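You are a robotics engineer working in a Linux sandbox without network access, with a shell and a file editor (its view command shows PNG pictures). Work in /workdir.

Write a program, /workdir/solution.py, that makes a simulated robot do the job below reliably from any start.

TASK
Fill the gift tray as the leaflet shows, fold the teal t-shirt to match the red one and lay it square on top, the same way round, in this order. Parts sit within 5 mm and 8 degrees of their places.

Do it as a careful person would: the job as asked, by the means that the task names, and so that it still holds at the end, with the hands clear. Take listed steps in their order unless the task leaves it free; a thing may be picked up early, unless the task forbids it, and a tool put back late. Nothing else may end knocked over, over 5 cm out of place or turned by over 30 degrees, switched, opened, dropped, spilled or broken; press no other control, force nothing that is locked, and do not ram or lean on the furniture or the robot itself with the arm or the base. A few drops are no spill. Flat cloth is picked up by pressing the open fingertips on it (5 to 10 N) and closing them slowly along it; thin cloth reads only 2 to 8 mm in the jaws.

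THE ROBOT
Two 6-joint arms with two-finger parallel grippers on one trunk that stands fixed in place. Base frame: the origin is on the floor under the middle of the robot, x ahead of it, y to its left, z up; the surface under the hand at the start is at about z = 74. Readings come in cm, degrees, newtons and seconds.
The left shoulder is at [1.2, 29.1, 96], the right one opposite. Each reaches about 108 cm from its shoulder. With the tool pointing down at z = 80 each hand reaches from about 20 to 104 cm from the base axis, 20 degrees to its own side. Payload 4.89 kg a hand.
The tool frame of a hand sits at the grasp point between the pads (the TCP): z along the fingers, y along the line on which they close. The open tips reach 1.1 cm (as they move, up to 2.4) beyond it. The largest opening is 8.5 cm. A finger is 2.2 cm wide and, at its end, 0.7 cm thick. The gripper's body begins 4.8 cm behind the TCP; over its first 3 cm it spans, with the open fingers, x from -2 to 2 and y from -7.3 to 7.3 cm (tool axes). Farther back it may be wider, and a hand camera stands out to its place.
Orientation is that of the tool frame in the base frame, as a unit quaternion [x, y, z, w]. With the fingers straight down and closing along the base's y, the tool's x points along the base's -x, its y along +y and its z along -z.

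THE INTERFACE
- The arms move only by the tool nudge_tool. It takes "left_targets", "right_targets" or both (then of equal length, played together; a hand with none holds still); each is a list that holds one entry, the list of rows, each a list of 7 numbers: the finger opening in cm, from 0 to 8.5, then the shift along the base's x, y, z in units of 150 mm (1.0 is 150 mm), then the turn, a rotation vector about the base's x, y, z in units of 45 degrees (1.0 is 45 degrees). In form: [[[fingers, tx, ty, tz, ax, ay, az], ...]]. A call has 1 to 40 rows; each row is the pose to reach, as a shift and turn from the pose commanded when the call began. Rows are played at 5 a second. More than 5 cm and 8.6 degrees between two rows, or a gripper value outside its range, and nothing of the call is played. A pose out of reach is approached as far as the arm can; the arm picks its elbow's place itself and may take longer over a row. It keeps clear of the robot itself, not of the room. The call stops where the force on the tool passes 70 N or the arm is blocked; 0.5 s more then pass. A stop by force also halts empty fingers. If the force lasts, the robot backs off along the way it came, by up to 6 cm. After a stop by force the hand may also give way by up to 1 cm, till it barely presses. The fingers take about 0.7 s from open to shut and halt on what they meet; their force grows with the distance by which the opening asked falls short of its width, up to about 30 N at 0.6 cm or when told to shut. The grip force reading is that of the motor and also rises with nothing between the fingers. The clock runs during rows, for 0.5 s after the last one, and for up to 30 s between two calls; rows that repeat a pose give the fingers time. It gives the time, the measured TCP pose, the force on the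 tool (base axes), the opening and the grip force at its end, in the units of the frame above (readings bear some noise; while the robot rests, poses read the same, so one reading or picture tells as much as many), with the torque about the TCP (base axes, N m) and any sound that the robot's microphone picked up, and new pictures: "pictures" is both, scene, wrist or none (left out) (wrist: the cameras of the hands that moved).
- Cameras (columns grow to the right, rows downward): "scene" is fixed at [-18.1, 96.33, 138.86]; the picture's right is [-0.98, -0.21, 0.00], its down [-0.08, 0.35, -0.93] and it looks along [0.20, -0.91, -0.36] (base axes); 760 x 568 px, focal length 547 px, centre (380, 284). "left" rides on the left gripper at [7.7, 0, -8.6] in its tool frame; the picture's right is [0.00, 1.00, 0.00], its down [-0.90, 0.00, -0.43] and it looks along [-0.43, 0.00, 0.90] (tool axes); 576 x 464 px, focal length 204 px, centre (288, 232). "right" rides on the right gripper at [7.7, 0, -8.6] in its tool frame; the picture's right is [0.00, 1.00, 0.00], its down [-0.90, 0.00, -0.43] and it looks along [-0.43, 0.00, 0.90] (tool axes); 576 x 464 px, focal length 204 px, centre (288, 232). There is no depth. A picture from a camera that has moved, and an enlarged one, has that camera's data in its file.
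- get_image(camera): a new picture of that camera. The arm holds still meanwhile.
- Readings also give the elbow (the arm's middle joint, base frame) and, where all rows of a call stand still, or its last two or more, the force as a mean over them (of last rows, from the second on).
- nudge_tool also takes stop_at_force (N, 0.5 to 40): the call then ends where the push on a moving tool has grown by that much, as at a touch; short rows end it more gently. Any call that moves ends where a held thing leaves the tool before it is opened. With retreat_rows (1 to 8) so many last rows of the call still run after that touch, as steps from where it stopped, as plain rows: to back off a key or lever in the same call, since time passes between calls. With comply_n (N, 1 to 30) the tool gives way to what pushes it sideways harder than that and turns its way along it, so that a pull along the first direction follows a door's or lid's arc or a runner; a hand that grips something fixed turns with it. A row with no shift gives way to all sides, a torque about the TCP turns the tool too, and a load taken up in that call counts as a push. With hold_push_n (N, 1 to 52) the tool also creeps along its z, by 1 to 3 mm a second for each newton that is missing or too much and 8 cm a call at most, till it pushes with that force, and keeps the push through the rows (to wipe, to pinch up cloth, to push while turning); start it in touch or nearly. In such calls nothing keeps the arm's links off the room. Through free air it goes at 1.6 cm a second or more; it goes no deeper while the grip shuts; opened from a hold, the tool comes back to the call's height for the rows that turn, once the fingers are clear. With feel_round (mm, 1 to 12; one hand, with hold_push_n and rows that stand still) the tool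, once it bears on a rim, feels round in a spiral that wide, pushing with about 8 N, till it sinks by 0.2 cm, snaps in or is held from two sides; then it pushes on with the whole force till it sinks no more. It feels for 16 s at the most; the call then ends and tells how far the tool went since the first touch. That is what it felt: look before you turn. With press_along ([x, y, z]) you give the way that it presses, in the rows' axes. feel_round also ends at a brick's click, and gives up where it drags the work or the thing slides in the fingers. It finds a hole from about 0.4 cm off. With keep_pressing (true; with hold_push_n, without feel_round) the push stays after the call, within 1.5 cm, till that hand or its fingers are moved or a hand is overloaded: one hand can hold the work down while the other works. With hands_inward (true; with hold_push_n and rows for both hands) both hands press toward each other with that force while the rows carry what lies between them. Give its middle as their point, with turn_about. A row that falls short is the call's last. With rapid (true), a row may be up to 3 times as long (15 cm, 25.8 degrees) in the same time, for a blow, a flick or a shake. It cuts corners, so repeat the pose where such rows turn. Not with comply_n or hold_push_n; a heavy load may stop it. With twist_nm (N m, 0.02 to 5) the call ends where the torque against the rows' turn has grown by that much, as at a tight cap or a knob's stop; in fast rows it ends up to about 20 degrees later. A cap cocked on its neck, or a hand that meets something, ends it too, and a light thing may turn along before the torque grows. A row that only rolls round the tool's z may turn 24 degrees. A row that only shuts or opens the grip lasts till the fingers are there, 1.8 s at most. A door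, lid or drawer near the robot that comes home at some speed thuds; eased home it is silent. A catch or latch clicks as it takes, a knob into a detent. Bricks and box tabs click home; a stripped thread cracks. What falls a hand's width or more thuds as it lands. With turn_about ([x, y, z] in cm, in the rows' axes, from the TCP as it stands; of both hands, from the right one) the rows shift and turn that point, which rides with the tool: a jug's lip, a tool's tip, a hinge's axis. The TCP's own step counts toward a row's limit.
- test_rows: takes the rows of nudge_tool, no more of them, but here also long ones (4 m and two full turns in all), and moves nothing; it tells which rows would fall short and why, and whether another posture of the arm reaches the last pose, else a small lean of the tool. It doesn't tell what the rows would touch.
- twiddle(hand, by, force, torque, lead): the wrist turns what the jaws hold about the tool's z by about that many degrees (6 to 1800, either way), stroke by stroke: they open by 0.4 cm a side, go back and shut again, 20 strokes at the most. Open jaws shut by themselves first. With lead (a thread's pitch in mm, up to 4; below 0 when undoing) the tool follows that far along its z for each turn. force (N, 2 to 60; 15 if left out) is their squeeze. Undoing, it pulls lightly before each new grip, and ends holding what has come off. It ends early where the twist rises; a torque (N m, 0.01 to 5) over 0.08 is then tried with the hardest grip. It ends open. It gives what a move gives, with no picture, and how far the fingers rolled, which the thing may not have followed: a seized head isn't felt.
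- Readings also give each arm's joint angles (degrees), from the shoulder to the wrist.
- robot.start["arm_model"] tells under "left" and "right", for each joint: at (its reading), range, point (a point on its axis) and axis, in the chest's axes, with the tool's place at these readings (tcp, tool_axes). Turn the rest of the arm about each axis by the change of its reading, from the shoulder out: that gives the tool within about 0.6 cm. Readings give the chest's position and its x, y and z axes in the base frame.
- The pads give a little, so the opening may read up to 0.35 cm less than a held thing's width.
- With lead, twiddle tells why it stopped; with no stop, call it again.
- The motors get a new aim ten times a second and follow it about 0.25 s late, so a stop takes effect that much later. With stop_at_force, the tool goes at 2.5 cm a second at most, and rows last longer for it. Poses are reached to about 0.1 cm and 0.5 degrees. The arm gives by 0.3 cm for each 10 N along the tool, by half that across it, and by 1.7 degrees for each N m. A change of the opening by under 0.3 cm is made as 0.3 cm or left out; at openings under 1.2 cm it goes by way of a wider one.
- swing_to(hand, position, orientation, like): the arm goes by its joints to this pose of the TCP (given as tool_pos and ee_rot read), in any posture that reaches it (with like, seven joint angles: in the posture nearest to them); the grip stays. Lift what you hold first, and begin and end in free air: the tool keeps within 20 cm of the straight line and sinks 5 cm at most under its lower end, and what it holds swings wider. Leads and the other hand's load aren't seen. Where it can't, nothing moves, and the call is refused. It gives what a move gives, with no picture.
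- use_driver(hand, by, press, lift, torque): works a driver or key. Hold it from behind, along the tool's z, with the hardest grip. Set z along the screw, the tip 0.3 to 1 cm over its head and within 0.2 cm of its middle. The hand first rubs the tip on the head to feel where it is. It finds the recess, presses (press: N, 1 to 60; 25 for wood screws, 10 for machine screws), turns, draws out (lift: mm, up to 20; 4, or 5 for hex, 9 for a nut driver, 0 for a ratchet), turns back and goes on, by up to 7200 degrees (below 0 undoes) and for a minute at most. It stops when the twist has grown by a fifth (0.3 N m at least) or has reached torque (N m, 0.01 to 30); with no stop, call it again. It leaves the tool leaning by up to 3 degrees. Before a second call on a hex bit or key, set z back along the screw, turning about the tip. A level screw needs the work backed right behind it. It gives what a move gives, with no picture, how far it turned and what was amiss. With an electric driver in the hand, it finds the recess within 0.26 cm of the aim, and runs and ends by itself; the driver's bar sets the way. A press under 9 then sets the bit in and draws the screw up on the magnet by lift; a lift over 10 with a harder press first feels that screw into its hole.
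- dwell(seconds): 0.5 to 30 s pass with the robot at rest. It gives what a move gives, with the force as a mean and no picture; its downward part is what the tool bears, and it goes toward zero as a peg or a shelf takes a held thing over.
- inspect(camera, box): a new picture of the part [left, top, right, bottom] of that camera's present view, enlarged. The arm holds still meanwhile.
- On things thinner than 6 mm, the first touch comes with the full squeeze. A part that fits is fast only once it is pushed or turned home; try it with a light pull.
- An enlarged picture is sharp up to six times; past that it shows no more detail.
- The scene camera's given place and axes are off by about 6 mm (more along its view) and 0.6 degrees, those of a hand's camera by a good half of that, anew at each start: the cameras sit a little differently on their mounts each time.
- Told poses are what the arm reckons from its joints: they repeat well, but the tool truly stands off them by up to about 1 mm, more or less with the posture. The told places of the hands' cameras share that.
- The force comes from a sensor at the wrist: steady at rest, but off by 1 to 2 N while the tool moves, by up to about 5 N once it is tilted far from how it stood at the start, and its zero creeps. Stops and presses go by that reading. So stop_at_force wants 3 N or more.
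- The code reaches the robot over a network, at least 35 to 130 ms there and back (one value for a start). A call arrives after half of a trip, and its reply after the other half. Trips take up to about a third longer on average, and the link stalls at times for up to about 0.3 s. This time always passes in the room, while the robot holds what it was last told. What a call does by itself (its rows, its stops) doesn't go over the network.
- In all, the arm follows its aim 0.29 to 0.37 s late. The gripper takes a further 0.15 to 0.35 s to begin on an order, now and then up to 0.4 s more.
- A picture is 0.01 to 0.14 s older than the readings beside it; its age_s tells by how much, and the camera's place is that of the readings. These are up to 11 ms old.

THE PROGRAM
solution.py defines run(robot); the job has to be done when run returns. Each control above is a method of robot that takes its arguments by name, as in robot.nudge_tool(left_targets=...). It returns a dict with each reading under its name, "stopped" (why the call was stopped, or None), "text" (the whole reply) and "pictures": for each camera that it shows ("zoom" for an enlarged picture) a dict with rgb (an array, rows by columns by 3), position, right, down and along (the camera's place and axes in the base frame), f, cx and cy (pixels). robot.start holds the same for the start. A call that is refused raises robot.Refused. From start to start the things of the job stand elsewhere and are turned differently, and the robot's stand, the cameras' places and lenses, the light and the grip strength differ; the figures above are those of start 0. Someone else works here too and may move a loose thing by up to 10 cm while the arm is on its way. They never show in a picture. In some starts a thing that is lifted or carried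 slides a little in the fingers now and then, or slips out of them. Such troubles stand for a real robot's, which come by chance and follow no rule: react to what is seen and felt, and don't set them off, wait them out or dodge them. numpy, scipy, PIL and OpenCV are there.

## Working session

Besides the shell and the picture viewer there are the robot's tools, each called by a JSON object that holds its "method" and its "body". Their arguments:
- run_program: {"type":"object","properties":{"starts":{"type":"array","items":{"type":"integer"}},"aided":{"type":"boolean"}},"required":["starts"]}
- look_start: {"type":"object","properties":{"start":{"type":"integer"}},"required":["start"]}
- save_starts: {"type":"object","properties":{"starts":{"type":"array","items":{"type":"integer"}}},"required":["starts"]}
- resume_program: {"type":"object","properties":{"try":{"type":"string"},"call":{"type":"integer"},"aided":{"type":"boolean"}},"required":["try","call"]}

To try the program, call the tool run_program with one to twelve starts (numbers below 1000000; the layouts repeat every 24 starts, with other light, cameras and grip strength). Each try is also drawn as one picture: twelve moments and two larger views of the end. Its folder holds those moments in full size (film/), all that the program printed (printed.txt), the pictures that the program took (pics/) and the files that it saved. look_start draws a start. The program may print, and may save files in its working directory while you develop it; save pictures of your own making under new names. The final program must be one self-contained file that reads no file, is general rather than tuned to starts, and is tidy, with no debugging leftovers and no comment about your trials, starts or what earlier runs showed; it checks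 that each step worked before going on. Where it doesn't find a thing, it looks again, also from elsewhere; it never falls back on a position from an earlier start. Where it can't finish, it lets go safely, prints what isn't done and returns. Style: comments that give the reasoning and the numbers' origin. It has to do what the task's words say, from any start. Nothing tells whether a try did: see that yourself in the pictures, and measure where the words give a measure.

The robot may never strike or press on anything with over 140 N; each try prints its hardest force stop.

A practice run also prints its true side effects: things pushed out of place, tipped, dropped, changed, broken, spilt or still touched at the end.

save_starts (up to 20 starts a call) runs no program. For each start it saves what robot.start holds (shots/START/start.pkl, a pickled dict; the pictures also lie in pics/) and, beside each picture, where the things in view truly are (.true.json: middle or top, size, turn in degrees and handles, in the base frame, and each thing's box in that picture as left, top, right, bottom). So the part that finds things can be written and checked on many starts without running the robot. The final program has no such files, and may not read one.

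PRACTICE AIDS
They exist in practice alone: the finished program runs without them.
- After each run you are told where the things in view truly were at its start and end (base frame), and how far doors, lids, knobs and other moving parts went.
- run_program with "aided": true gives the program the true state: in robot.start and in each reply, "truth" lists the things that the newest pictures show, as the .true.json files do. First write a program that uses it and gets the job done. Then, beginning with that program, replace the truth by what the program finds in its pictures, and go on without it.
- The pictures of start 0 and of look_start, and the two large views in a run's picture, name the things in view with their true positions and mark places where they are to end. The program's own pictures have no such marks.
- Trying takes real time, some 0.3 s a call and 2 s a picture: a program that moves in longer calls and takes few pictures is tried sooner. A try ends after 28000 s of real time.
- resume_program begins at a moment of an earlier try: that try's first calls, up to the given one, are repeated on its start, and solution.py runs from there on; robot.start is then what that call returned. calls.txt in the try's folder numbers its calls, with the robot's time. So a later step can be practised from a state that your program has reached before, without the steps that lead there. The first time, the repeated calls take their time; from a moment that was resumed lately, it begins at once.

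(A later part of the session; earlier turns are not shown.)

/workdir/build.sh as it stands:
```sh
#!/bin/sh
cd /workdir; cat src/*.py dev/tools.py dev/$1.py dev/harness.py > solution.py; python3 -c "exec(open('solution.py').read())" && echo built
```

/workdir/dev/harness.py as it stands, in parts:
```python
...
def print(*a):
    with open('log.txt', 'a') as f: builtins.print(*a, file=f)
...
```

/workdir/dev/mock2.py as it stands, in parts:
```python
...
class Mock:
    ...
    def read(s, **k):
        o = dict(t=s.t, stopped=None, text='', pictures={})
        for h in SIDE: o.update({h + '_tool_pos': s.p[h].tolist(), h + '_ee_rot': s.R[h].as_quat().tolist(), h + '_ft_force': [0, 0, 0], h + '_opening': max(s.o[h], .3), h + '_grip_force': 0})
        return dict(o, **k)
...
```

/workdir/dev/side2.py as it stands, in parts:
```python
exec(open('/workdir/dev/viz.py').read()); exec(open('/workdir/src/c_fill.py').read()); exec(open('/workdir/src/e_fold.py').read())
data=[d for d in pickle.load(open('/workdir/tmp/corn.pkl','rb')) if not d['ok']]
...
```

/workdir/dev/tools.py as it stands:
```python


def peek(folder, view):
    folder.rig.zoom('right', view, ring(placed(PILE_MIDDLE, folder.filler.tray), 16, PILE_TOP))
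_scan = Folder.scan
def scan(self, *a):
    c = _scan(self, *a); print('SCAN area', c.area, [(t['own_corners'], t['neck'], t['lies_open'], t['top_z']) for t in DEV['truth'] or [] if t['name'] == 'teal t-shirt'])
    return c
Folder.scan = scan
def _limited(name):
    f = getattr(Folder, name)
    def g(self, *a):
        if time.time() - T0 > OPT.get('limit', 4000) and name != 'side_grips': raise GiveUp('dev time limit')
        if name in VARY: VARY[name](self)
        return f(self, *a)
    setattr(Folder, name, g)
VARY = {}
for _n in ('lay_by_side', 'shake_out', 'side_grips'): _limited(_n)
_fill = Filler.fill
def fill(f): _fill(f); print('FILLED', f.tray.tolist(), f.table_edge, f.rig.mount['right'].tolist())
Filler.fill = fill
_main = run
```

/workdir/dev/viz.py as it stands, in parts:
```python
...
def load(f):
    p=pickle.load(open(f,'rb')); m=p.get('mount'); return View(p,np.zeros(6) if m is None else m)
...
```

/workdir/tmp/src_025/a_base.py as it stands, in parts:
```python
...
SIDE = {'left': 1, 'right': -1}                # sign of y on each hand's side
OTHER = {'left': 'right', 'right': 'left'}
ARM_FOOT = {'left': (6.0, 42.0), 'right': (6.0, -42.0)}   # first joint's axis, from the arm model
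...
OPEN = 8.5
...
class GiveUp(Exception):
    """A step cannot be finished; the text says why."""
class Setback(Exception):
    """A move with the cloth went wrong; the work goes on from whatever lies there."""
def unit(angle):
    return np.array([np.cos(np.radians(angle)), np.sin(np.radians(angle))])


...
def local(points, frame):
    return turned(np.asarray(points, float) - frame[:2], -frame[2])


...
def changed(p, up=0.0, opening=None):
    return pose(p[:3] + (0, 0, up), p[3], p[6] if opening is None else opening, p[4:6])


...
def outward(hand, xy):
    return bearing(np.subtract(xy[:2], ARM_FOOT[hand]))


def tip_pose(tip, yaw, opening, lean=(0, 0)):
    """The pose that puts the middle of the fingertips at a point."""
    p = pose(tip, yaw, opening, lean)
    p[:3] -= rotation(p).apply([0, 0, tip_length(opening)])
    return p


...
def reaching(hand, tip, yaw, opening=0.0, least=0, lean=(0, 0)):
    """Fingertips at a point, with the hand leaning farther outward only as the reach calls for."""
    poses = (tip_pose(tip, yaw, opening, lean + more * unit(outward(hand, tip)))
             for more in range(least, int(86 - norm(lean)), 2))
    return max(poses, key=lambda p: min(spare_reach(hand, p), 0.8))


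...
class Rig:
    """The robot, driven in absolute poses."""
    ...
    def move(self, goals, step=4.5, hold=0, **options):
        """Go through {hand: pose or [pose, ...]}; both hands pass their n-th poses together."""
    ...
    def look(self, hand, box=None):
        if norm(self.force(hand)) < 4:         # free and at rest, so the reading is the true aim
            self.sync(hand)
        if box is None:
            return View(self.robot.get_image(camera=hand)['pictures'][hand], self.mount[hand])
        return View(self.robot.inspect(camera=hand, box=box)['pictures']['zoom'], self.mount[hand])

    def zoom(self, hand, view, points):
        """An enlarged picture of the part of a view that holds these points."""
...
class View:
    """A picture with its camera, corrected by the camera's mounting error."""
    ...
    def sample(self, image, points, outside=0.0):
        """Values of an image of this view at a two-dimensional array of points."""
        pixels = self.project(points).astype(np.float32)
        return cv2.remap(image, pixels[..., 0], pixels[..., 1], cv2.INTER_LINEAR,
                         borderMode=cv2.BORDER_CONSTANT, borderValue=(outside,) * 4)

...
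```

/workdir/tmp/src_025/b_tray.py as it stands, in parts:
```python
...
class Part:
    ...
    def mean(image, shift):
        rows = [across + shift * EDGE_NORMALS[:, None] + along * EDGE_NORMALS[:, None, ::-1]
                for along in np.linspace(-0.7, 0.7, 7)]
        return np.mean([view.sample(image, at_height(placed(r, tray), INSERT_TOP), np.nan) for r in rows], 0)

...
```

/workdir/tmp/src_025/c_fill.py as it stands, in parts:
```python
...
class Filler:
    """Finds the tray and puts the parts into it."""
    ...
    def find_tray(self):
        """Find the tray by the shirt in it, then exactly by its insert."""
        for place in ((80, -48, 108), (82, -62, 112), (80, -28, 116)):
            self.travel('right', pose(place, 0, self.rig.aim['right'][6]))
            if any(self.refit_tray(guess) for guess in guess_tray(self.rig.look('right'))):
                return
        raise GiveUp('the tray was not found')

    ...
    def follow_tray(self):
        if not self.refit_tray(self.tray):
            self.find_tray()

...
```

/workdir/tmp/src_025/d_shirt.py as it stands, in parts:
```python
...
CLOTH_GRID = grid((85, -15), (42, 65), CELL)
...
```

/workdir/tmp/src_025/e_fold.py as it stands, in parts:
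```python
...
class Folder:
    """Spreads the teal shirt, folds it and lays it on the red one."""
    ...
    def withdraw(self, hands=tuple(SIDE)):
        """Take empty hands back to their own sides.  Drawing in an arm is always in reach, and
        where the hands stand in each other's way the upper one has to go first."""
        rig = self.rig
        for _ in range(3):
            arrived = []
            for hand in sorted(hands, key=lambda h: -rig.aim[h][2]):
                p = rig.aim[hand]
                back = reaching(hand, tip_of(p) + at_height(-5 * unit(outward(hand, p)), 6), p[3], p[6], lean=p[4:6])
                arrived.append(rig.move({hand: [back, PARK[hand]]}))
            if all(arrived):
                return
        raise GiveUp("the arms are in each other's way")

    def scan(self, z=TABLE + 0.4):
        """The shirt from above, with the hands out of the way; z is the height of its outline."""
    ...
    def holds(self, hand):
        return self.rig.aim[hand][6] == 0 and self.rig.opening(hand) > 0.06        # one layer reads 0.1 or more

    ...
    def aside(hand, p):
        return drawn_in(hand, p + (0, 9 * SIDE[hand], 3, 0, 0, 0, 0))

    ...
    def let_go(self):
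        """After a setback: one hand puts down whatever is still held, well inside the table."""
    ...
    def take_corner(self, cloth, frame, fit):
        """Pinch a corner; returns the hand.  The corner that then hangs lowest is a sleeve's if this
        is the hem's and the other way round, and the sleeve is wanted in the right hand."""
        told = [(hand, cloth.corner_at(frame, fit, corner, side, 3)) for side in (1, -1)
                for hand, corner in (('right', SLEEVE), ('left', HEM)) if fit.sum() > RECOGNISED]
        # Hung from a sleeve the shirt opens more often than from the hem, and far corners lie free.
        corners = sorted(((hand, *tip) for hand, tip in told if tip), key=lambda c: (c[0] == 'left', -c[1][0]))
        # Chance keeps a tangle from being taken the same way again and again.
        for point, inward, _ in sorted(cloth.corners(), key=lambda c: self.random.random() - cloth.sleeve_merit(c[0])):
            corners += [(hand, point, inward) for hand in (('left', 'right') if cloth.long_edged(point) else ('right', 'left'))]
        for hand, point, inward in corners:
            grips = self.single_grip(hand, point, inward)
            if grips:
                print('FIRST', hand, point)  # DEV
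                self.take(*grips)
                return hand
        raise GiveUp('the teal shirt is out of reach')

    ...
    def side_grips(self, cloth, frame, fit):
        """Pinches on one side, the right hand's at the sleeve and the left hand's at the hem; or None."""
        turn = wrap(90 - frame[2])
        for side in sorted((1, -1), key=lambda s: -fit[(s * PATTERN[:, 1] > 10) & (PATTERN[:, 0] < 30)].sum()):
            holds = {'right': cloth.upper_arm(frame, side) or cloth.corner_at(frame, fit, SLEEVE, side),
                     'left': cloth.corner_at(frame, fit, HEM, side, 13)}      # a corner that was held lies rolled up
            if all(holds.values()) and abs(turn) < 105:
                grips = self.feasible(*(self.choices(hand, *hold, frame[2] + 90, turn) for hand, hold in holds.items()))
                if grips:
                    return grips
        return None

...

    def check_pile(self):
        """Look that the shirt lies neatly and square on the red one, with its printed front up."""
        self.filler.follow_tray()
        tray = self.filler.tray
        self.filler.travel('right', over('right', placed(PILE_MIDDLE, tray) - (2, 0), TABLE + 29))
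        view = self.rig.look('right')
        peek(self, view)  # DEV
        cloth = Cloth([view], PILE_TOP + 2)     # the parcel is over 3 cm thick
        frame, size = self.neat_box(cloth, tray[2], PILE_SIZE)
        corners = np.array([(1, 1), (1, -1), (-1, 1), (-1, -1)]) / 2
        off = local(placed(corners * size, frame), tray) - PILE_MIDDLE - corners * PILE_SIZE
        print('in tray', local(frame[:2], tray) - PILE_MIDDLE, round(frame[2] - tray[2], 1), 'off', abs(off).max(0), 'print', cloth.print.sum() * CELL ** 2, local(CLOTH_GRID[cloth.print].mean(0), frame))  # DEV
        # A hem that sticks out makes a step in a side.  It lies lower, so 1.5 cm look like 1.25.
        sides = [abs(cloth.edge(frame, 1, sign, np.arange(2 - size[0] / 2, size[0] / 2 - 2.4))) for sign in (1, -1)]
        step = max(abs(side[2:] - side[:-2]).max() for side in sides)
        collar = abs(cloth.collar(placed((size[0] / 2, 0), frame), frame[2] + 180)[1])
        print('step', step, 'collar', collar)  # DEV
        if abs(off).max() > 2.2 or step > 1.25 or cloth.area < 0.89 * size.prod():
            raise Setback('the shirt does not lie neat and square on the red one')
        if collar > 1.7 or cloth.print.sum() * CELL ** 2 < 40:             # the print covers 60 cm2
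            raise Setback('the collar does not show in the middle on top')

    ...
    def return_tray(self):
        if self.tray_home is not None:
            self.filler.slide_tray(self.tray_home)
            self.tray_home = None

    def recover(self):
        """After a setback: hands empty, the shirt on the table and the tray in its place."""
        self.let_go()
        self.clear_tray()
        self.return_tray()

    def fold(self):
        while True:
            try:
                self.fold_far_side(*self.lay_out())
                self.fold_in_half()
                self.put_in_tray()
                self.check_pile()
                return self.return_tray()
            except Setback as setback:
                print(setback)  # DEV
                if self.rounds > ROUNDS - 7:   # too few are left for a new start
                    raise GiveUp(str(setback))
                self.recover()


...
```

```bash
cd /workdir; python3 dev/ortho.py 5 $(for s in 60 61 62 63 64 65 67 68 69 70 71; do echo 025:$s; done); python3 -c "
from PIL import Image; print(Image.open('/workdir/tmp/m2.png').size)"
```

```text
(1690, 1508)
```

View /workdir/tmp/m2.png

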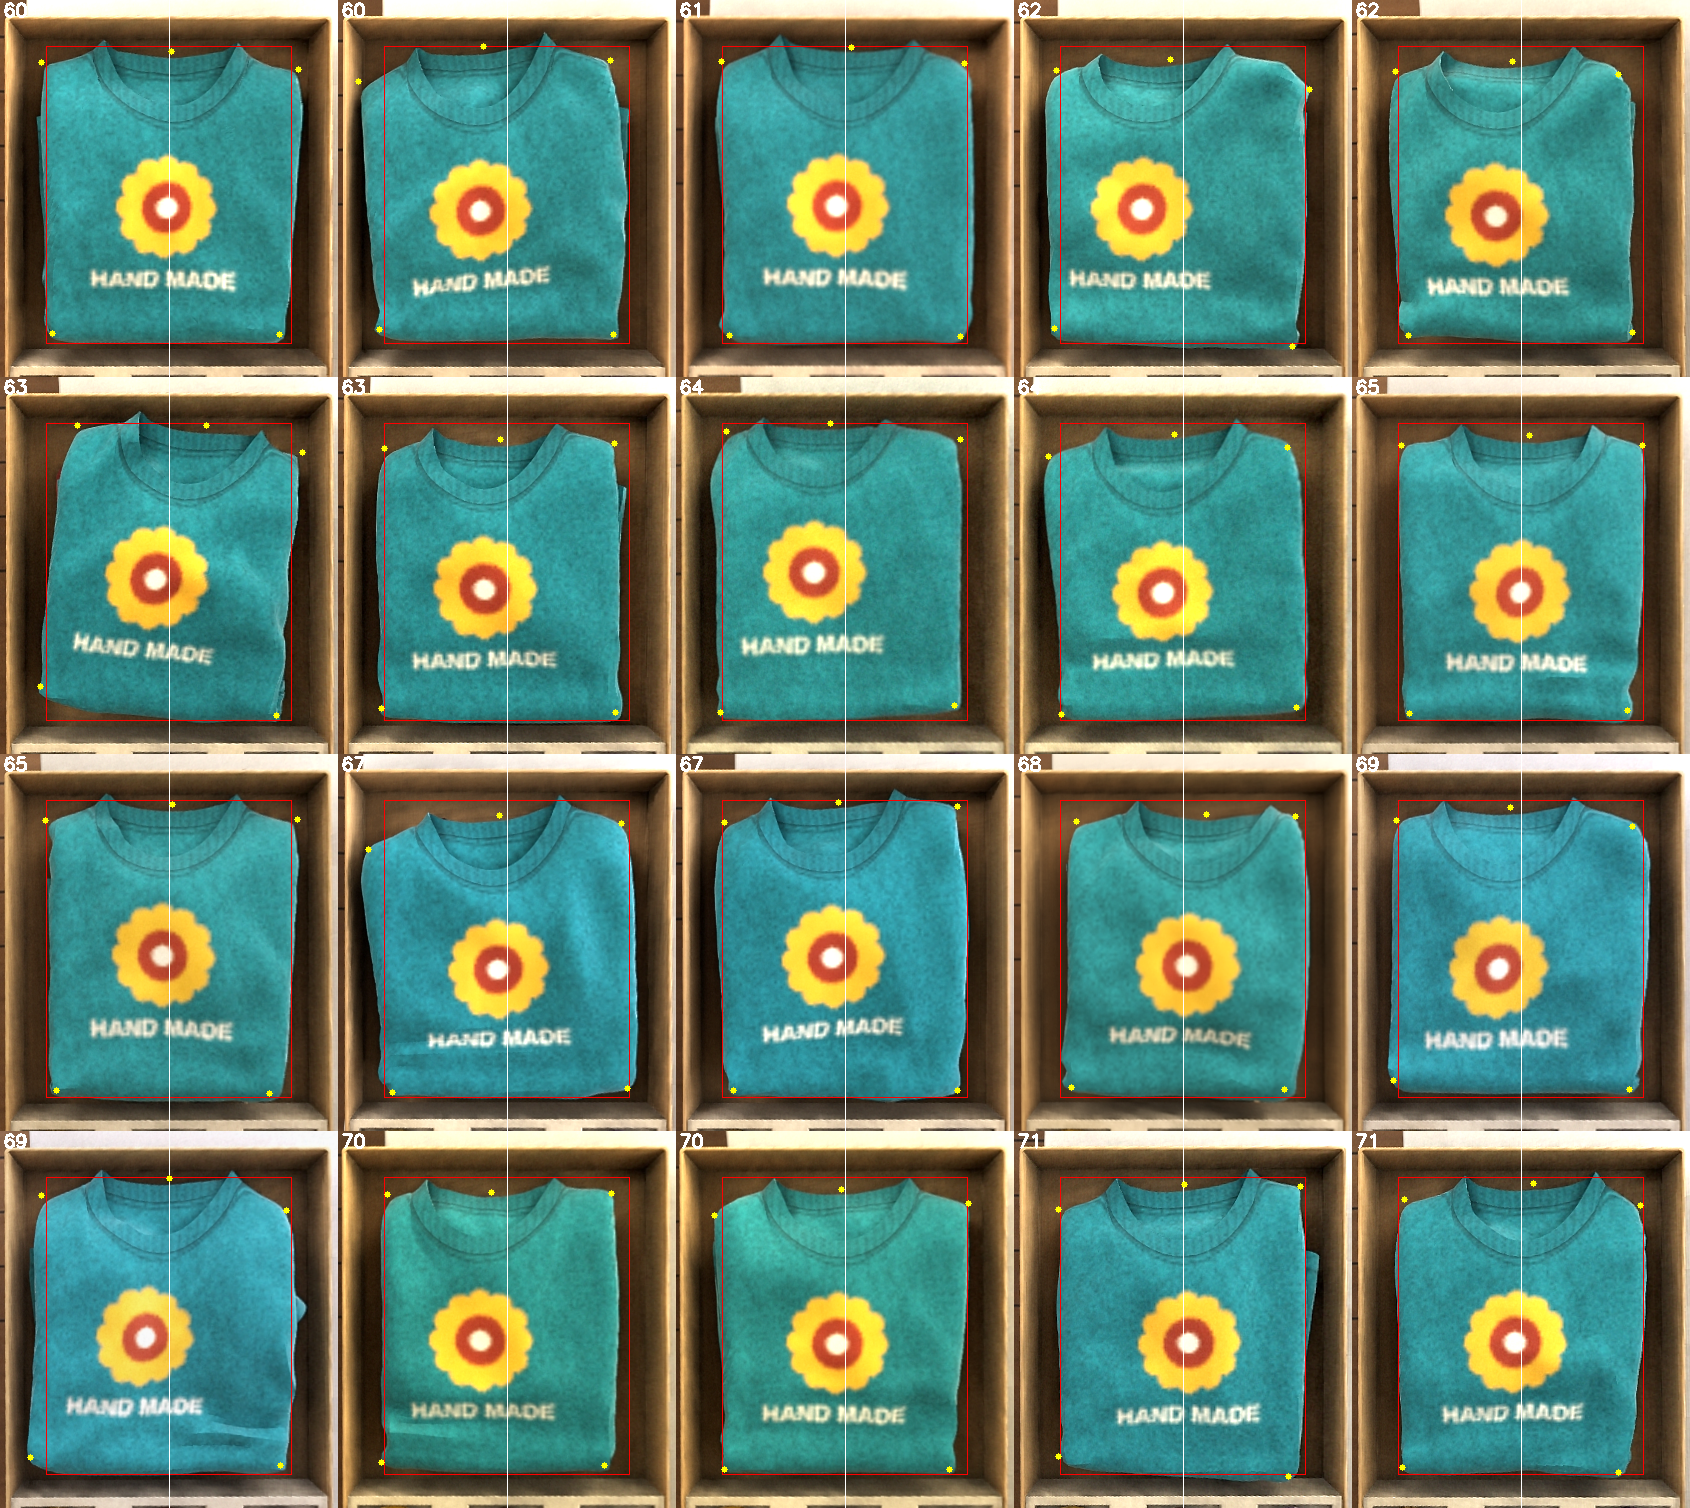

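```bash
cd /workdir; cat > dev/cross.py <<'EOF'
import re,glob,numpy as np
exec(open('/workdir/src/a_base.py').read())
R=[]
for f in sorted(glob.glob('/workdir/runs/02[2-5]_*/log.txt')):
    L=open(f).read().split('\n')
    for i,l in enumerate(L):
        if l.startswith('SIDE') and 'array' in l:
            P={h:np.array(eval('['+p+']')) for h,p in re.findall(r"'(\w+)', array\(\[(.*?)\]\)",l)}
            n=min(P,key=lambda h:P[h][0]); o=OTHER[n]
            lat=SIDE[n]*(P[n]-ARM_FOOT[o])@unit(outward(o,P[o])+90)
            bad=any('other arm' in x for x in L[i+1:i+6] if x.startswith('#') and 'test' not in x)
            R.append((lat,bad,f.split('/')[-2],n,P['right'].round(),P['left'].round()))
R.sort(key=lambda r:r[0])
for r in R[:22]: print('%.1f'%r[0],*r[1:])
print(len(R),[('%.1f'%r[0],r[2]) for r in R if r[1]])
EOF
python3 dev/cross.py; grep -h "other arm" runs/025_*/log.txt | grep -v " test " | awk '{print $4}' | sort | uniq -c; grep -h "out of reach" runs/025_*/log.txt | grep -v " test \|other arm" | cut -c1-330
```

```text
0.6 True 025_start65 right [66. 18.] [92.  9.]
1.7 True 025_start66 right [69. 15.] [93.  8.]
2.1 True 025_start66 right [69. 15.] [93.  8.]
3.8 True 025_start70 right [65. 11.] [91.  4.]
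4.6 True 025_start68 right [68.  8.] [94.  2.]
5.2 False 025_start65 right [62. 12.] [92.  4.]
5.3 False 025_start64 right [62. 10.] [90.  3.]
6.0 False 025_start60 right [62. 12.] [93.  6.]
7.7 False 024_start53 right [68. 11.] [96.  9.]
17.9 False 025_start61 right [ 68. -21.] [ 93. -16.]
18.4 False 022_start33 left [86.  7.] [67. 17.]
20.6 False 025_start62 left [86.  3.] [66. 15.]
20.9 False 025_start65 right [ 65. -25.] [ 88. -16.]
21.1 False 025_start69 left [85.  3.] [68. 17.]
22.7 False 025_start61 left [86.  2.] [66. 17.]
22.7 False 025_start61 left [86. -7.] [80. 15.]
22.7 False 025_start70 right [ 65. -31.] [ 91. -22.]
22.7 False 025_start61 left [83. -4.] [83. 22.]
23.2 False 023_start38 left [88. -0.] [66. 14.]
23.3 False 025_start63 left [88.  0.] [67. 15.]
23.6 False 022_start28 left [88.  1.] [64. 16.]
23.6 False 025_start69 left [87.  3.] [65. 18.]
162 [('0.6', '025_start65'), ('1.7', '025_start66'), ('2.1', '025_start66'), ('3.8', '025_start70'), ('4.6', '025_start68')]
      1 let_go<run<run<run
      3 pinch<take<lay_by_side<g
      2 stretch<lay_by_side<g
      6 withdraw<let_go<recover<lay_out
      6 withdraw<let_go<run<run
```

```bash
cd /workdir; python3 - <<'EOF'
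def sub(path, old, new):
    s=open(path).read(); assert s.count(old)==1,(path,old[:60],s.count(old)); open(path,'w').write(s.replace(old,new))
A,D,E='src/a_base.py','src/d_shirt.py','src/e_fold.py'
sub(E,'''        """Take empty hands back to their own sides.  Drawing in an arm is always in reach, and
        where the hands stand in each other's way the upper one has to go first."""
        rig = self.rig
        for _ in range(3):
''','''        """Take empty hands back to their own sides.  Drawing in an arm is always in reach; where the
        hands stand in each other's way the upper one goes first, or else both step aside."""
        rig = self.rig
        for _ in range(4):
''')
sub(E,'''            if all(arrived):
                return
        raise GiveUp("the arms''','''            if all(arrived):
                return
            for hand in SIDE:
                rig.move({hand: self.aside(hand, rig.aim[hand])})
        raise GiveUp("the arms''')
sub(A,'''def tip_pose(tip, yaw''','''def abreast(places):
    """Whether hands at {hand: xy} can be lifted: the nearer one is a wrist's width beside the other arm."""
    near, far = sorted(places, key=lambda hand: places[hand][0])
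    return SIDE[near] * (places[near] - ARM_FOOT[far]) @ unit(outward(far, places[far]) + 90) > 12


def tip_pose(tip, yaw''')
sub(E,'''            if all(holds.values()) and abs(turn) < 105:
''','''            if all(holds.values()) and abs(turn) < 105 and abreast({hand: hold[0] for hand, hold in holds.items()}):
''')
sub(E,'''    def check_pile(self):
        """Look that the shirt lies neatly and square on the red one, with its printed front up."""
        self.filler.follow_tray()
''','''    def check_edges(self, limit):
        """Look that the shirt's edges lie this near to the red one's; returns the cloth, its frame and its size."""
        self.filler.follow_tray()
''')
sub(E,'''local(CLOTH_GRID[cloth.print].mean(0), frame))  # DEV
''','''local(CLOTH_GRID[cloth.print].mean(0), frame))  # DEV
        if abs(off).max() > limit:
            raise Setback('the shirt does not lie square on the red one')
        return cloth, frame, size

    def check_pile(self):
        """Look that the shirt lies neatly on the red one, printed front up.  The limits are the
        task's, less a margin for the cloth's uneven height, which shifts its outline in the picture."""
        cloth, frame, size = self.check_edges(2.0)
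''')
sub(E,'''        if abs(off).max() > 2.2 or step > 1.25 or cloth.area < 0.89 * size.prod():
            raise Setback('the shirt does not lie neat and square on the red one')
''','''        if step > 1.25 or cloth.area < 0.89 * size.prod():
            raise Setback('something sticks out of the folded shirt')
''')
sub(E,'''                return self.return_tray()
''','''                self.return_tray()
                self.check_edges(2.5)
                return
''')
sub(E,'''        # Hung from a sleeve the shirt opens more often than from the hem, and far corners lie free.
''','''        # A sleeve comes first, for the whole body then hangs below the hand; far corners lie free.
''')
EOF
cat > dev/p10.py <<'EOF'
OPT = {}
def run(robot):
    rig = Rig(robot); f = Filler(rig); f.table_edge = 59.8; f.tray = np.array([83.5, -58, 0.]); fo = Folder(rig, f)
    fo.put_down = lambda hand: print('put_down', hand)
    cases = [((69.2, 15.3), 19, (92.6, 7.9), -11, 5), ((68.4, 8.5), 26, (93.9, 1.8), -34, 15), ((66, 12), 15, (91, 8), -15, 5)]
    for pr, yr, pl, yl, lean in cases:
        for holder in ('right', 'left', None):
            fo.withdraw()
            R = tip_pose((*pr, 76), yr, 4.5); L = tip_pose((*pl, 76), yl, 4.5, lean * unit(yl))
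            rig.move({'left': [changed(L, 12), L]}); rig.move({'right': [R + (0, -14, 12, 0, 0, 0, 0), R + (0, -14, 0, 0, 0, 0, 0), R]})
            ok = rig.move({'right': [R + (-2, 0, 6, 0, 0, 0, 0), reaching('right', (80, -10, 120), 90, 4.5, 45)], 'left': [L + (-2, 0, 6, 0, 0, 0, 0), reaching('left', (80, 21, 117), 90, 4.5, 45)]})
            fo.holds = lambda h: h == holder
            try: fo.let_go(); print('CASE', pr, holder, 'stretch ok', ok, 'freed')
            except GiveUp as e: print('CASE', pr, holder, ok, 'STUCK', e); return
EOF
./build.sh p10; python3 dev/mock2.py 0 | grep -c "SHORT\|TWIST"; ls shots | head -40 | tr '\n' ' '
```

```text
built
0
0 1 10 11 12 13 14 15 16 17 18 19 2 20 21 22 23 3 4 5 6 7 8 9 
```

{"method": "run_program", "body": {"starts": [68], "aided": true}}

```text
start 68: the program ran to its end; ended at 208 s after 78 calls; force stops 0; side effects: none; picture: runs/026_start68/film.png
truly, at the start (base frame, cm): gift bracelet middle [73.3, -43.4, 74.9], turned -70.0 degrees; coiled leather strap middle [86.8, -41.5, 75.1], turned 116.0 degrees; gift bracelet middle [81.0, -32.6, 74.9], turned -73.0 degrees; coin purse middle [75.0, -17.1, 74.9], turned -71.0 degrees; coin purse middle [83.9, -2.4, 74.9], turned 76.0 degrees; teal t-shirt middle [95.1, -27.9, 77.0], its own corners (two of the hem, then the upper outer ends) [[91.7, -26.5, 74.1], [93.0, -20.8, 74.2], [90.9, -24.4, 76.3], [98.5, -28.1, 74.1]], the middle of its top edge [98.8, -21.7, 74.3], 21% lying open
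truly, at the end (base frame, cm): gift bracelet middle [73.3, -43.4, 74.9], turned -70.0 degrees; coiled leather strap middle [86.8, -41.5, 75.1], turned 116.0 degrees; gift bracelet middle [81.0, -32.6, 74.9], turned -73.0 degrees; coin purse middle [75.0, -17.1, 74.9], turned -71.0 degrees; coin purse middle [83.9, -2.4, 74.9], turned 76.0 degrees; teal t-shirt middle [95.1, -27.9, 77.0], its own corners (two of the hem, then the upper outer ends) [[91.7, -26.5, 74.1], [93.0, -20.8, 74.2], [90.9, -24.4, 76.3], [98.5, -28.1, 74.1]], the middle of its top edge [98.8, -21.7, 74.3], 21% lying open; card gift tray middle [88.5, -63.0, 76.2], turned -90.0 degrees
```

```bash
cd /workdir; grep "CASE\|put_down\|other arm" runs/026_start68/log.txt | sed -e 's/F\[[^]]*\]//g' -e 's/out of reach, approached as far as the arm can//g' | cut -c1-200; python3 - <<'EOF'
import pickle,glob,json,numpy as np,cv2
ims=[]
for s in range(24):
    st=pickle.load(open(f'/workdir/shots/{s}/start.pkl','rb'))
    if s==0: print(glob.glob('/workdir/shots/0/pics/*'))
    for cam in ('right','scene'):
        T=json.load(open(glob.glob(f'/workdir/shots/{s}/pics/*{cam}.true.json')[0]))
        if s==0 and cam=='scene': print(str(T)[:900])
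EOF
```

```text
#5 t15.2 r22 run<run<<module><_run_code | l [89.7, 8.8, 86.3]  o4.53 g0.0 | r [68.6, 12.3, 88.6]  o4.53 g0.2  left hand : row 4 (row 4: the arm would meet the other arm; short by 2.1 cm and 6.0 degree
#7 t17.6 r26 withdraw<let_go<run<run | l [89.7, 8.8, 87.0]  o4.53 g0.1  left hand : row 1 (row 1: the arm would meet the other arm; short by 3.8 cm and 0.0 degrees)
put_down right
CASE (69.2, 15.3) right stretch ok False freed
#16 t38.9 r56 run<run<<module><_run_code | l [89.6, 8.8, 86.3]  o4.53 g0.1 | r [68.5, 12.2, 88.6]  o4.53 g0.0  left hand : row 4 (row 4: the arm would meet the other arm; short by 2.1 cm and 6.0 degre
put_down left
CASE (69.2, 15.3) left stretch ok False freed
#24 t59.0 r85 run<run<<module><_run_code | l [89.7, 8.8, 86.2]  o4.53 g0.0 | r [68.5, 12.2, 88.7]  o4.53 g0.1  left hand : row 4 (row 4: the arm would meet the other arm; short by 2.3 cm and 6.0 degre
CASE (69.2, 15.3) None stretch ok False freed
#32 t78.5 r115 run<run<<module><_run_code | l [91.1, 2.4, 84.7]  o4.53 g0.0 | r [67.0, 7.5, 86.2]  o4.53 g0.0  left hand : row 3 (row 3: the arm would meet the other arm; short by 1.5 cm and 5.0 degre
#34 t80.9 r119 withdraw<let_go<run<run | l [91.0, 2.5, 85.4]  o4.53 g0.2  left hand : row 1 (row 1: the arm would meet the other arm; short by 3.7 cm and 0.0 degrees)
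put_down right
CASE (68.4, 8.5) right stretch ok False freed
#43 t101.2 r148 run<run<<module><_run_code | l [91.2, 2.4, 84.6]  o4.53 g0.1 | r [67.0, 7.5, 86.2]  o4.53 g0.1  left hand : row 3 (row 3: the arm would meet the other arm; short by 1.5 cm and 5.0 degr
put_down left
CASE (68.4, 8.5) left stretch ok False freed
#51 t121.6 r184 run<run<<module><_run_code | l [91.2, 2.5, 84.6]  o4.53 g0.0 | r [67.1, 7.5, 86.1]  o4.53 g0.1  left hand : row 3 (row 3: the arm would meet the other arm; short by 1.5 cm and 5.0 degr
CASE (68.4, 8.5) None stretch ok False freed
put_down right
CASE (66, 12) right stretch ok True freed
put_down left
CASE (66, 12) left stretch ok True freed
CASE (66, 12) None stretch ok True freed
['/workdir/shots/0/pics/000_scene.png', '/workdir/shots/0/pics/000_left.json', '/workdir/shots/0/pics/000_left.png', '/workdir/shots/0/pics/000_scene.json', '/workdir/shots/0/pics/000_scene.true.json', '/workdir/shots/0/pics/000_right.true.json', '/workdir/shots/0/pics/000_right.png', '/workdir/shots/0/pics/000_left.true.json', '/workdir/shots/0/pics/000_right.json']
{'time_s': 0.0, 'things': [{'name': 'gift bracelet', 'centre': [82.8, -37.7, 74.9], 'size': [5.3, 5.3, 1.8], 'yaw': 4.0, 'tilt': 0, 'foot_top_z': [74.0, 75.8], 'box': [139, 291, 159, 303]}, {'name': 'coiled leather strap', 'centre': [73.6, -28.7, 75.1], 'size': [5.2, 4.9, 2.2], 'yaw': -12.0, 'tilt': 0, 'foot_top_z': [74.0, 76.2], 'box': [149, 303, 168, 318]}, {'name': 'gift bracelet', 'centre': [65.6, -22.0, 74.9], 'size': [5.3, 5.3, 1.8], 'yaw': 4.0, 'tilt': 0, 'foot_top_z': [74.0, 75.8], 'box': [161, 317, 182, 331]}, {'name': 'coin purse', 'centre': [66.9, -12.6, 74.9], 'size': [5.6, 3.8, 1.9], 'yaw': 79.0, 'tilt': 0, 'foot_top_z': [74.0, 75.9], 'box': [132, 331, 160, 347]}, {'name': 'coin purse', 'centre':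 [66.8, 1.8, 74.9], 'size': [5.6, 3.8, 1.9], 'yaw': -89.0, 'tilt': 0, 'foot_top_z': [74.0, 75.9], 'box': [94, 357, 123, 376]}, {'name': 'teal t-shirt', 'centre': [90.9, -16.9, 77.0],
```

```bash
cd /workdir; python3 - <<'EOF'
exec(open('/workdir/dev/viz.py').read())
import glob
ims=[]
for s in range(48,72):
    D=f"/workdir/runs/{'024' if s<60 else '025'}_start{s}/"
    l=[x for x in open(D+'log.txt') if x.startswith('FILLED')][0]; tray=np.array(eval(l[l.index('['):l.index(']')+1]))
    f=sorted(glob.glob(D+'0*_r.pkl'))[0]; v=View(pickle.load(open(f,'rb')),np.zeros(6))
    ys=tray[1]+4+np.linspace(26,-26,280); zs=np.linspace(101,74,145)
    P=np.stack(np.broadcast_arrays((tray[0]+24+(zs-74)*0.45)[:,None],ys[None],zs[:,None]),-1)
    im=v.sample(v.rgb,P); cv2.putText(im,str(s),(2,14),0,.5,(255,0,0),2); ims.append(im)
M=np.vstack([np.hstack(ims[i:i+6]) for i in range(0,24,6)]); cv2.imwrite('/workdir/tmp/m2.png',M[...,::-1])
EOF
```

```text
(no output)
```

View /workdir/tmp/m2.png

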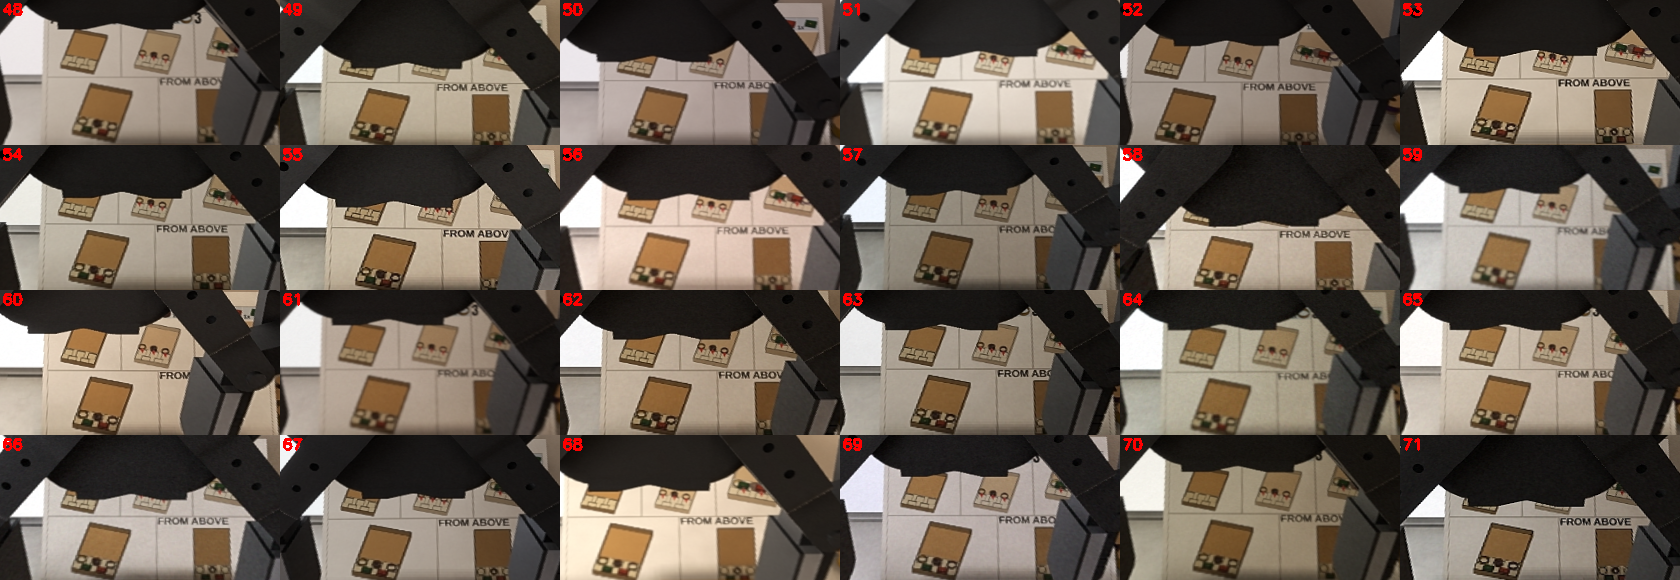

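```bash
cd /workdir; cat > dev/p11.py <<'EOF'
OPT = {}
def run(robot):
    rig = Rig(robot); f = Filler(rig); f.find_tray(); t = f.tray
    rig.move({'right': tip_pose((t[0] + 6, t[1] - 2, 92), 0, OPEN, (25, 0))})
    v = rig.look('right'); z = rig.zoom('right', v, np.array([(t[0] + 26, t[1] + 4 + y, h) for y in (-22, 22) for h in (74, 88)]))
    cv2.imwrite('leaf.png', z.rgb[..., ::-1])
EOF
./build.sh p11
```

```text
built
```

{"method": "run_program", "body": {"starts": [49,54,59,64,69,70], "aided": true}}

```text
start 49: the program ran to its end; ended at 7 s after 8 calls; force stops 0; side effects: none; picture: runs/027_start49/film.png
truly, at the start (base frame, cm): gift bracelet middle [90.6, -32.5, 74.9], turned 25.0 degrees; coiled leather strap middle [81.7, -31.5, 75.1], turned 172.0 degrees; gift bracelet middle [72.8, -23.9, 74.9], turned -114.0 degrees; coin purse middle [73.2, -34.5, 74.9], turned -83.0 degrees; coin purse middle [78.4, -8.0, 74.9], turned 19.0 degrees; teal t-shirt middle [99.2, -12.6, 77.0], its own corners (two of the hem, then the upper outer ends) [[95.6, -12.0, 74.1], [95.6, -6.1, 74.2], [94.3, -10.1, 76.3], [102.6, -12.0, 74.1]], the middle of its top edge [101.5, -5.8, 74.3], 21% lying open; card gift tray middle [88.5, -53.0, 76.2], turned -90.0 degrees
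truly, at the end (base frame, cm): gift bracelet middle [90.6, -32.5, 74.9], turned 25.0 degrees; coiled leather strap middle [81.7, -31.5, 75.1], turned 172.0 degrees; gift bracelet middle [72.8, -23.9, 74.9], turned -114.0 degrees; coin purse middle [73.2, -34.5, 74.9], turned -83.0 degrees; coin purse middle [78.4, -8.0, 74.9], turned 19.0 degrees; teal t-shirt middle [99.2, -12.6, 77.0], its own corners (two of the hem, then the upper outer ends) [[95.6, -12.0, 74.1], [95.6, -6.1, 74.2], [94.3, -10.1, 76.3], [102.6, -12.0, 74.1]], the middle of its top edge [101.5, -5.8, 74.3], 21% lying open; folded red t-shirt middle [93.9, -52.9, 75.4], turned -90.0 degrees; card gift tray middle [88.5, -53.0, 76.2], turned -90.0 degrees; leaflet middle [119.8, -52.0, 87.3], turned -90.0 degrees; ribbon reel middle [94.0, -79.0, 75.2], turned -90.0 degrees; ribbon reel middle [101.2, -79.0, 75.2], turned -90.0 degrees; ribbon reel middle [108.4, -79.0, 75.2], turned -90.0 degrees; ribbon reel middle [97.0, -85.6, 75.2], turned -90.0 degrees; ribbon reel middle [104.2, -85.6, 75.2], turned -90.0 degrees; ribbon reel middle [115.6, -79.0, 75.2], turned -90.0 degrees; ribbon reel middle [111.4, -85.6, 75.2], turned -90.0 degrees

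start 54: the program ran to its end; ended at 6 s after 8 calls; force stops 0; side effects: none; picture: runs/027_start54/film.png
truly, at the start (base frame, cm): gift bracelet middle [72.8, -30.0, 74.9], turned -19.0 degrees; coiled leather strap middle [83.8, -32.7, 75.1], turned 80.0 degrees; gift bracelet middle [76.8, -8.4, 74.9], turned 91.0 degrees; coin purse middle [71.2, -21.3, 74.9], turned 78.0 degrees; coin purse middle [78.9, 6.4, 74.9], turned 154.0 degrees; teal t-shirt middle [94.6, -11.1, 77.0], its own corners (two of the hem, then the upper outer ends) [[91.6, -8.9, 74.1], [94.3, -3.7, 74.2], [91.4, -6.7, 76.3], [97.8, -12.2, 74.1]], the middle of its top edge [99.7, -6.1, 74.3], 21% lying open; card gift tray middle [88.5, -53.0, 76.2], turned -90.0 degrees
truly, at the end (base frame, cm): gift bracelet middle [72.8, -30.0, 74.9], turned -19.0 degrees; coiled leather strap middle [83.8, -32.7, 75.1], turned 80.0 degrees; gift bracelet middle [76.8, -8.4, 74.9], turned 91.0 degrees; coin purse middle [71.2, -21.3, 74.9], turned 78.0 degrees; coin purse middle [78.9, 6.4, 74.9], turned 154.0 degrees; teal t-shirt middle [94.6, -11.1, 77.0], its own corners (two of the hem, then the upper outer ends) [[91.6, -8.9, 74.1], [94.3, -3.7, 74.2], [91.4, -6.7, 76.3], [97.8, -12.2, 74.1]], the middle of its top edge [99.7, -6.1, 74.3], 21% lying open; folded red t-shirt middle [93.9, -52.9, 75.4], turned -90.0 degrees; card gift tray middle [88.5, -53.0, 76.2], turned -90.0 degrees; leaflet middle [119.8, -52.0, 87.3], turned -90.0 degrees; ribbon reel middle [94.0, -79.0, 75.2], turned -90.0 degrees; ribbon reel middle [101.2, -79.0, 75.2], turned -90.0 degrees; ribbon reel middle [108.4, -79.0, 75.2], turned -90.0 degrees; ribbon reel middle [97.0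, -85.6, 75.2], turned -90.0 degrees; ribbon reel middle [115.6, -79.0, 75.2], turned -90.0 degrees; ribbon reel middle [104.2, -85.6, 75.2], turned -90.0 degrees; ribbon reel middle [111.4, -85.6, 75.2], turned -90.0 degrees

start 59: the program ran to its end; ended at 8 s after 8 calls; force stops 0; side effects: none; picture: runs/027_start59/film.png
truly, at the start (base frame, cm): gift bracelet middle [69.6, -39.3, 74.9], turned -120.0 degrees; coiled leather strap middle [84.1, -38.3, 75.1], turned 81.0 degrees; gift bracelet middle [69.7, -21.1, 74.9], turned 31.0 degrees; coin purse middle [72.2, -30.8, 74.9], turned -33.0 degrees; coin purse middle [72.4, -12.5, 74.9], turned -104.0 degrees; teal t-shirt middle [93.8, -19.5, 77.0], its own corners (two of the hem, then the upper outer ends) [[90.1, -19.2, 74.1], [89.6, -13.3, 74.2], [88.7, -17.4, 76.3], [97.1, -18.7, 74.1]], the middle of its top edge [95.5, -12.5, 74.3], 21% lying open
truly, at the end (base frame, cm): gift bracelet middle [69.6, -39.3, 74.9], turned -120.0 degrees; coiled leather strap middle [84.1, -38.3, 75.1], turned 81.0 degrees; gift bracelet middle [69.7, -21.1, 74.9], turned 31.0 degrees; coin purse middle [72.2, -30.8, 74.9], turned -33.0 degrees; coin purse middle [72.4, -12.5, 74.9], turned -104.0 degrees; teal t-shirt middle [93.8, -19.5, 77.0], its own corners (two of the hem, then the upper outer ends) [[90.1, -19.2, 74.1], [89.6, -13.3, 74.2], [88.7, -17.4, 76.3], [97.1, -18.7, 74.1]], the middle of its top edge [95.5, -12.5, 74.3], 21% lying open; folded red t-shirt middle [89.0, -57.9, 75.4], turned -90.0 degrees; card gift tray middle [83.5, -58.0, 76.2], turned -90.0 degrees; leaflet middle [114.9, -57.0, 87.3], turned -90.0 degrees; ribbon reel middle [89.0, -84.0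, 75.2], turned -90.0 degrees; ribbon reel middle [96.2, -84.0, 75.2], turned -90.0 degrees; ribbon reel middle [103.4, -84.0, 75.2], turned -90.0 degrees; ribbon reel middle [92.0, -90.6, 75.2], turned -90.0 degrees; ribbon reel middle [110.6, -84.0, 75.2], turned -90.0 degrees; ribbon reel middle [99.2, -90.6, 75.2], turned -90.0 degrees; ribbon reel middle [106.4, -90.6, 75.2], turned -90.0 degrees

start 64: the program ran to its end; ended at 8 s after 8 calls; force stops 0; side effects: none; picture: runs/027_start64/film.png
truly, at the start (base frame, cm): gift bracelet middle [65.6, -35.9, 74.9], turned 95.0 degrees; coiled leather strap middle [86.1, -38.2, 75.1], turned -67.0 degrees; gift bracelet middle [78.0, -1.5, 74.9], turned -169.0 degrees; coin purse middle [74.8, -39.7, 74.9], turned 171.0 degrees; coin purse middle [72.2, -26.5, 74.9], turned 29.0 degrees; teal t-shirt middle [92.5, -19.9, 77.0], its own corners (two of the hem, then the upper outer ends) [[89.4, -17.9, 74.1], [91.7, -12.5, 74.2], [89.0, -15.7, 76.3], [95.9, -20.7, 74.1]], the middle of its top edge [97.3, -14.5, 74.3], 21% lying open; card gift tray middle [83.5, -58.0, 76.2], turned -90.0 degrees
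truly, at the end (base frame, cm): gift bracelet middle [65.6, -35.9, 74.9], turned 95.0 degrees; coiled leather strap middle [86.1, -38.2, 75.1], turned -67.0 degrees; gift bracelet middle [78.0, -1.5, 74.9], turned -169.0 degrees; coin purse middle [74.8, -39.7, 74.9], turned 171.0 degrees; coin purse middle [72.2, -26.5, 74.9], turned 29.0 degrees; teal t-shirt middle [92.5, -19.9, 77.0], its own corners (two of the hem, then the upper outer ends) [[89.4, -17.9, 74.1], [91.7, -12.5, 74.2], [89.0, -15.7, 76.3], [95.9, -20.7, 74.1]], the middle of its top edge [97.3, -14.5, 74.3], 21% lying open; folded red t-shirt middle [89.0, -57.9, 75.4], turned -90.0 degrees; card gift tray middle [83.5, -58.0, 76.2], turned -90.0 degrees; leaflet middle [114.9, -57.0, 87.3], turned -90.0 degrees; ribbon reel middle [89.0, -84.0, 75.2], turned -90.0 degrees; ribbon reel middle [96.2, -84.0, 75.2], turned -90.0 degrees; ribbon reel middle [103.4, -84.0, 75.2], turned -90.0 degrees; ribbon reel middle [92.0, -90.6, 75.2], turned -90.0 degrees; ribbon reel middle [99.2, -90.6, 75.2], turned -90.0 degrees; ribbon reel middle [110.6, -84.0, 75.2], turned -90.0 degrees; ribbon reel middle [106.4, -90.6, 75.2], turned -90.0 degrees

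start 69: the program ran to its end; ended at 7 s after 8 calls; force stops 0; side effects: none; picture: runs/027_start69/film.png
truly, at the start (base frame, cm): gift bracelet middle [64.7, -38.5, 74.9], turned -90.0 degrees; coiled leather strap middle [85.6, -39.0, 75.1], turned 151.0 degrees; gift bracelet middle [68.2, -15.6, 74.9], turned 115.0 degrees; coin purse middle [71.3, -29.7, 74.9], turned 12.0 degrees; coin purse middle [74.5, -5.7, 74.9], turned 160.0 degrees; teal t-shirt middle [93.4, -18.6, 77.0], its own corners (two of the hem, then the upper outer ends) [[90.1, -17.1, 74.1], [91.6, -11.4, 74.2], [89.3, -14.9, 76.3], [96.8, -18.9, 74.1]], the middle of its top edge [97.4, -12.6, 74.3], 21% lying open
truly, at the end (base frame, cm): gift bracelet middle [64.7, -38.5, 74.9], turned -90.0 degrees; coiled leather strap middle [85.6, -39.0, 75.1], turned 151.0 degrees; gift bracelet middle [68.2, -15.6, 74.9], turned 115.0 degrees; coin purse middle [71.3, -29.7, 74.9], turned 12.0 degrees; coin purse middle [74.5, -5.7, 74.9], turned 160.0 degrees; teal t-shirt middle [93.4, -18.6, 77.0], its own corners (two of the hem, then the upper outer ends) [[90.1, -17.1, 74.1], [91.6, -11.4, 74.2], [89.3, -14.9, 76.3], [96.8, -18.9, 74.1]], the middle of its top edge [97.4, -12.6, 74.3], 21% lying open; folded red t-shirt middle [88.9, -57.9, 75.4], turned -90.0 degrees; card gift tray middle [83.5, -58.0, 76.2], turned -90.0 degrees; leaflet middle [114.8, -57.0, 87.3], turned -90.0 degrees; ribbon reel middle [89.0, -84.0, 75.2], turned -90.0 degrees; ribbon reel middle [96.2, -84.0, 75.2], turned -90.0 degrees; ribbon reel middle [103.4, -84.0, 75.2], turned -90.0 degrees; ribbon reel middle [92.0, -90.6, 75.2], turned -90.0 degrees; ribbon reel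 middle [99.2, -90.6, 75.2], turned -90.0 degrees; ribbon reel middle [110.6, -84.0, 75.2], turned -90.0 degrees; ribbon reel middle [106.4, -90.6, 75.2], turned -90.0 degrees

start 70: the program ran to its end; ended at 7 s after 8 calls; force stops 0; side effects: none; picture: runs/027_start70/film.png
truly, at the start (base frame, cm): gift bracelet middle [72.8, -27.8, 74.9], turned 69.0 degrees; coiled leather strap middle [86.7, -36.8, 75.1], turned 140.0 degrees; gift bracelet middle [74.7, -1.5, 74.9], turned -116.0 degrees; coin purse middle [77.3, -39.2, 74.9], turned -139.0 degrees; coin purse middle [68.1, -16.0, 74.9], turned 0.0 degrees; teal t-shirt middle [92.9, -25.6, 77.0], its own corners (two of the hem, then the upper outer ends) [[89.4, -24.5, 74.1], [90.2, -18.7, 74.2], [88.4, -22.5, 76.3], [96.3, -25.6, 74.1]], the middle of its top edge [96.1, -19.2, 74.3], 21% lying open; card gift tray middle [83.5, -58.0, 76.2], turned -90.0 degrees; folded red t-shirt middle [89.0, -57.9, 75.4], turned -90.0 degrees
truly, at the end (base frame, cm): gift bracelet middle [72.8, -27.8, 74.9], turned 69.0 degrees; coiled leather strap middle [86.7, -36.8, 75.1], turned 140.0 degrees; gift bracelet middle [74.7, -1.5, 74.9], turned -116.0 degrees; coin purse middle [77.3, -39.2, 74.9], turned -139.0 degrees; coin purse middle [68.1, -16.0, 74.9], turned 0.0 degrees; teal t-shirt middle [92.9, -25.6, 77.0], its own corners (two of the hem, then the upper outer ends) [[89.4, -24.5, 74.1], [90.2, -18.7, 74.2], [88.4, -22.5, 76.3], [96.3, -25.6, 74.1]], the middle of its top edge [96.1, -19.2, 74.3], 21% lying open; folded red t-shirt middle [89.0, -57.9, 75.4], turned -90.0 degrees; card gift tray middle [83.5, -58.0, 76.2], turned -90.0 degrees; leaflet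 middle [114.9, -57.0, 87.3], turned -90.0 degrees; ribbon reel middle [89.0, -84.0, 75.2], turned -90.0 degrees; ribbon reel middle [96.2, -84.0, 75.2], turned -90.0 degrees; ribbon reel middle [103.4, -84.0, 75.2], turned -90.0 degrees; ribbon reel middle [92.0, -90.6, 75.2], turned -90.0 degrees; ribbon reel middle [99.2, -90.6, 75.2], turned -90.0 degrees; ribbon reel middle [110.6, -84.0, 75.2], turned -90.0 degrees; ribbon reel middle [106.4, -90.6, 75.2], turned -90.0 degrees
```

```bash
cd /workdir; python3 - <<'EOF'
import cv2,glob,numpy as np
I=[cv2.resize(cv2.imread(f),(640,516)) for f in sorted(glob.glob('runs/027_*/leaf.png'))]
cv2.imwrite('tmp/m2.png',np.vstack([np.hstack(I[:3]),np.hstack(I[3:])]))
EOF
```

```text
(no output)
```

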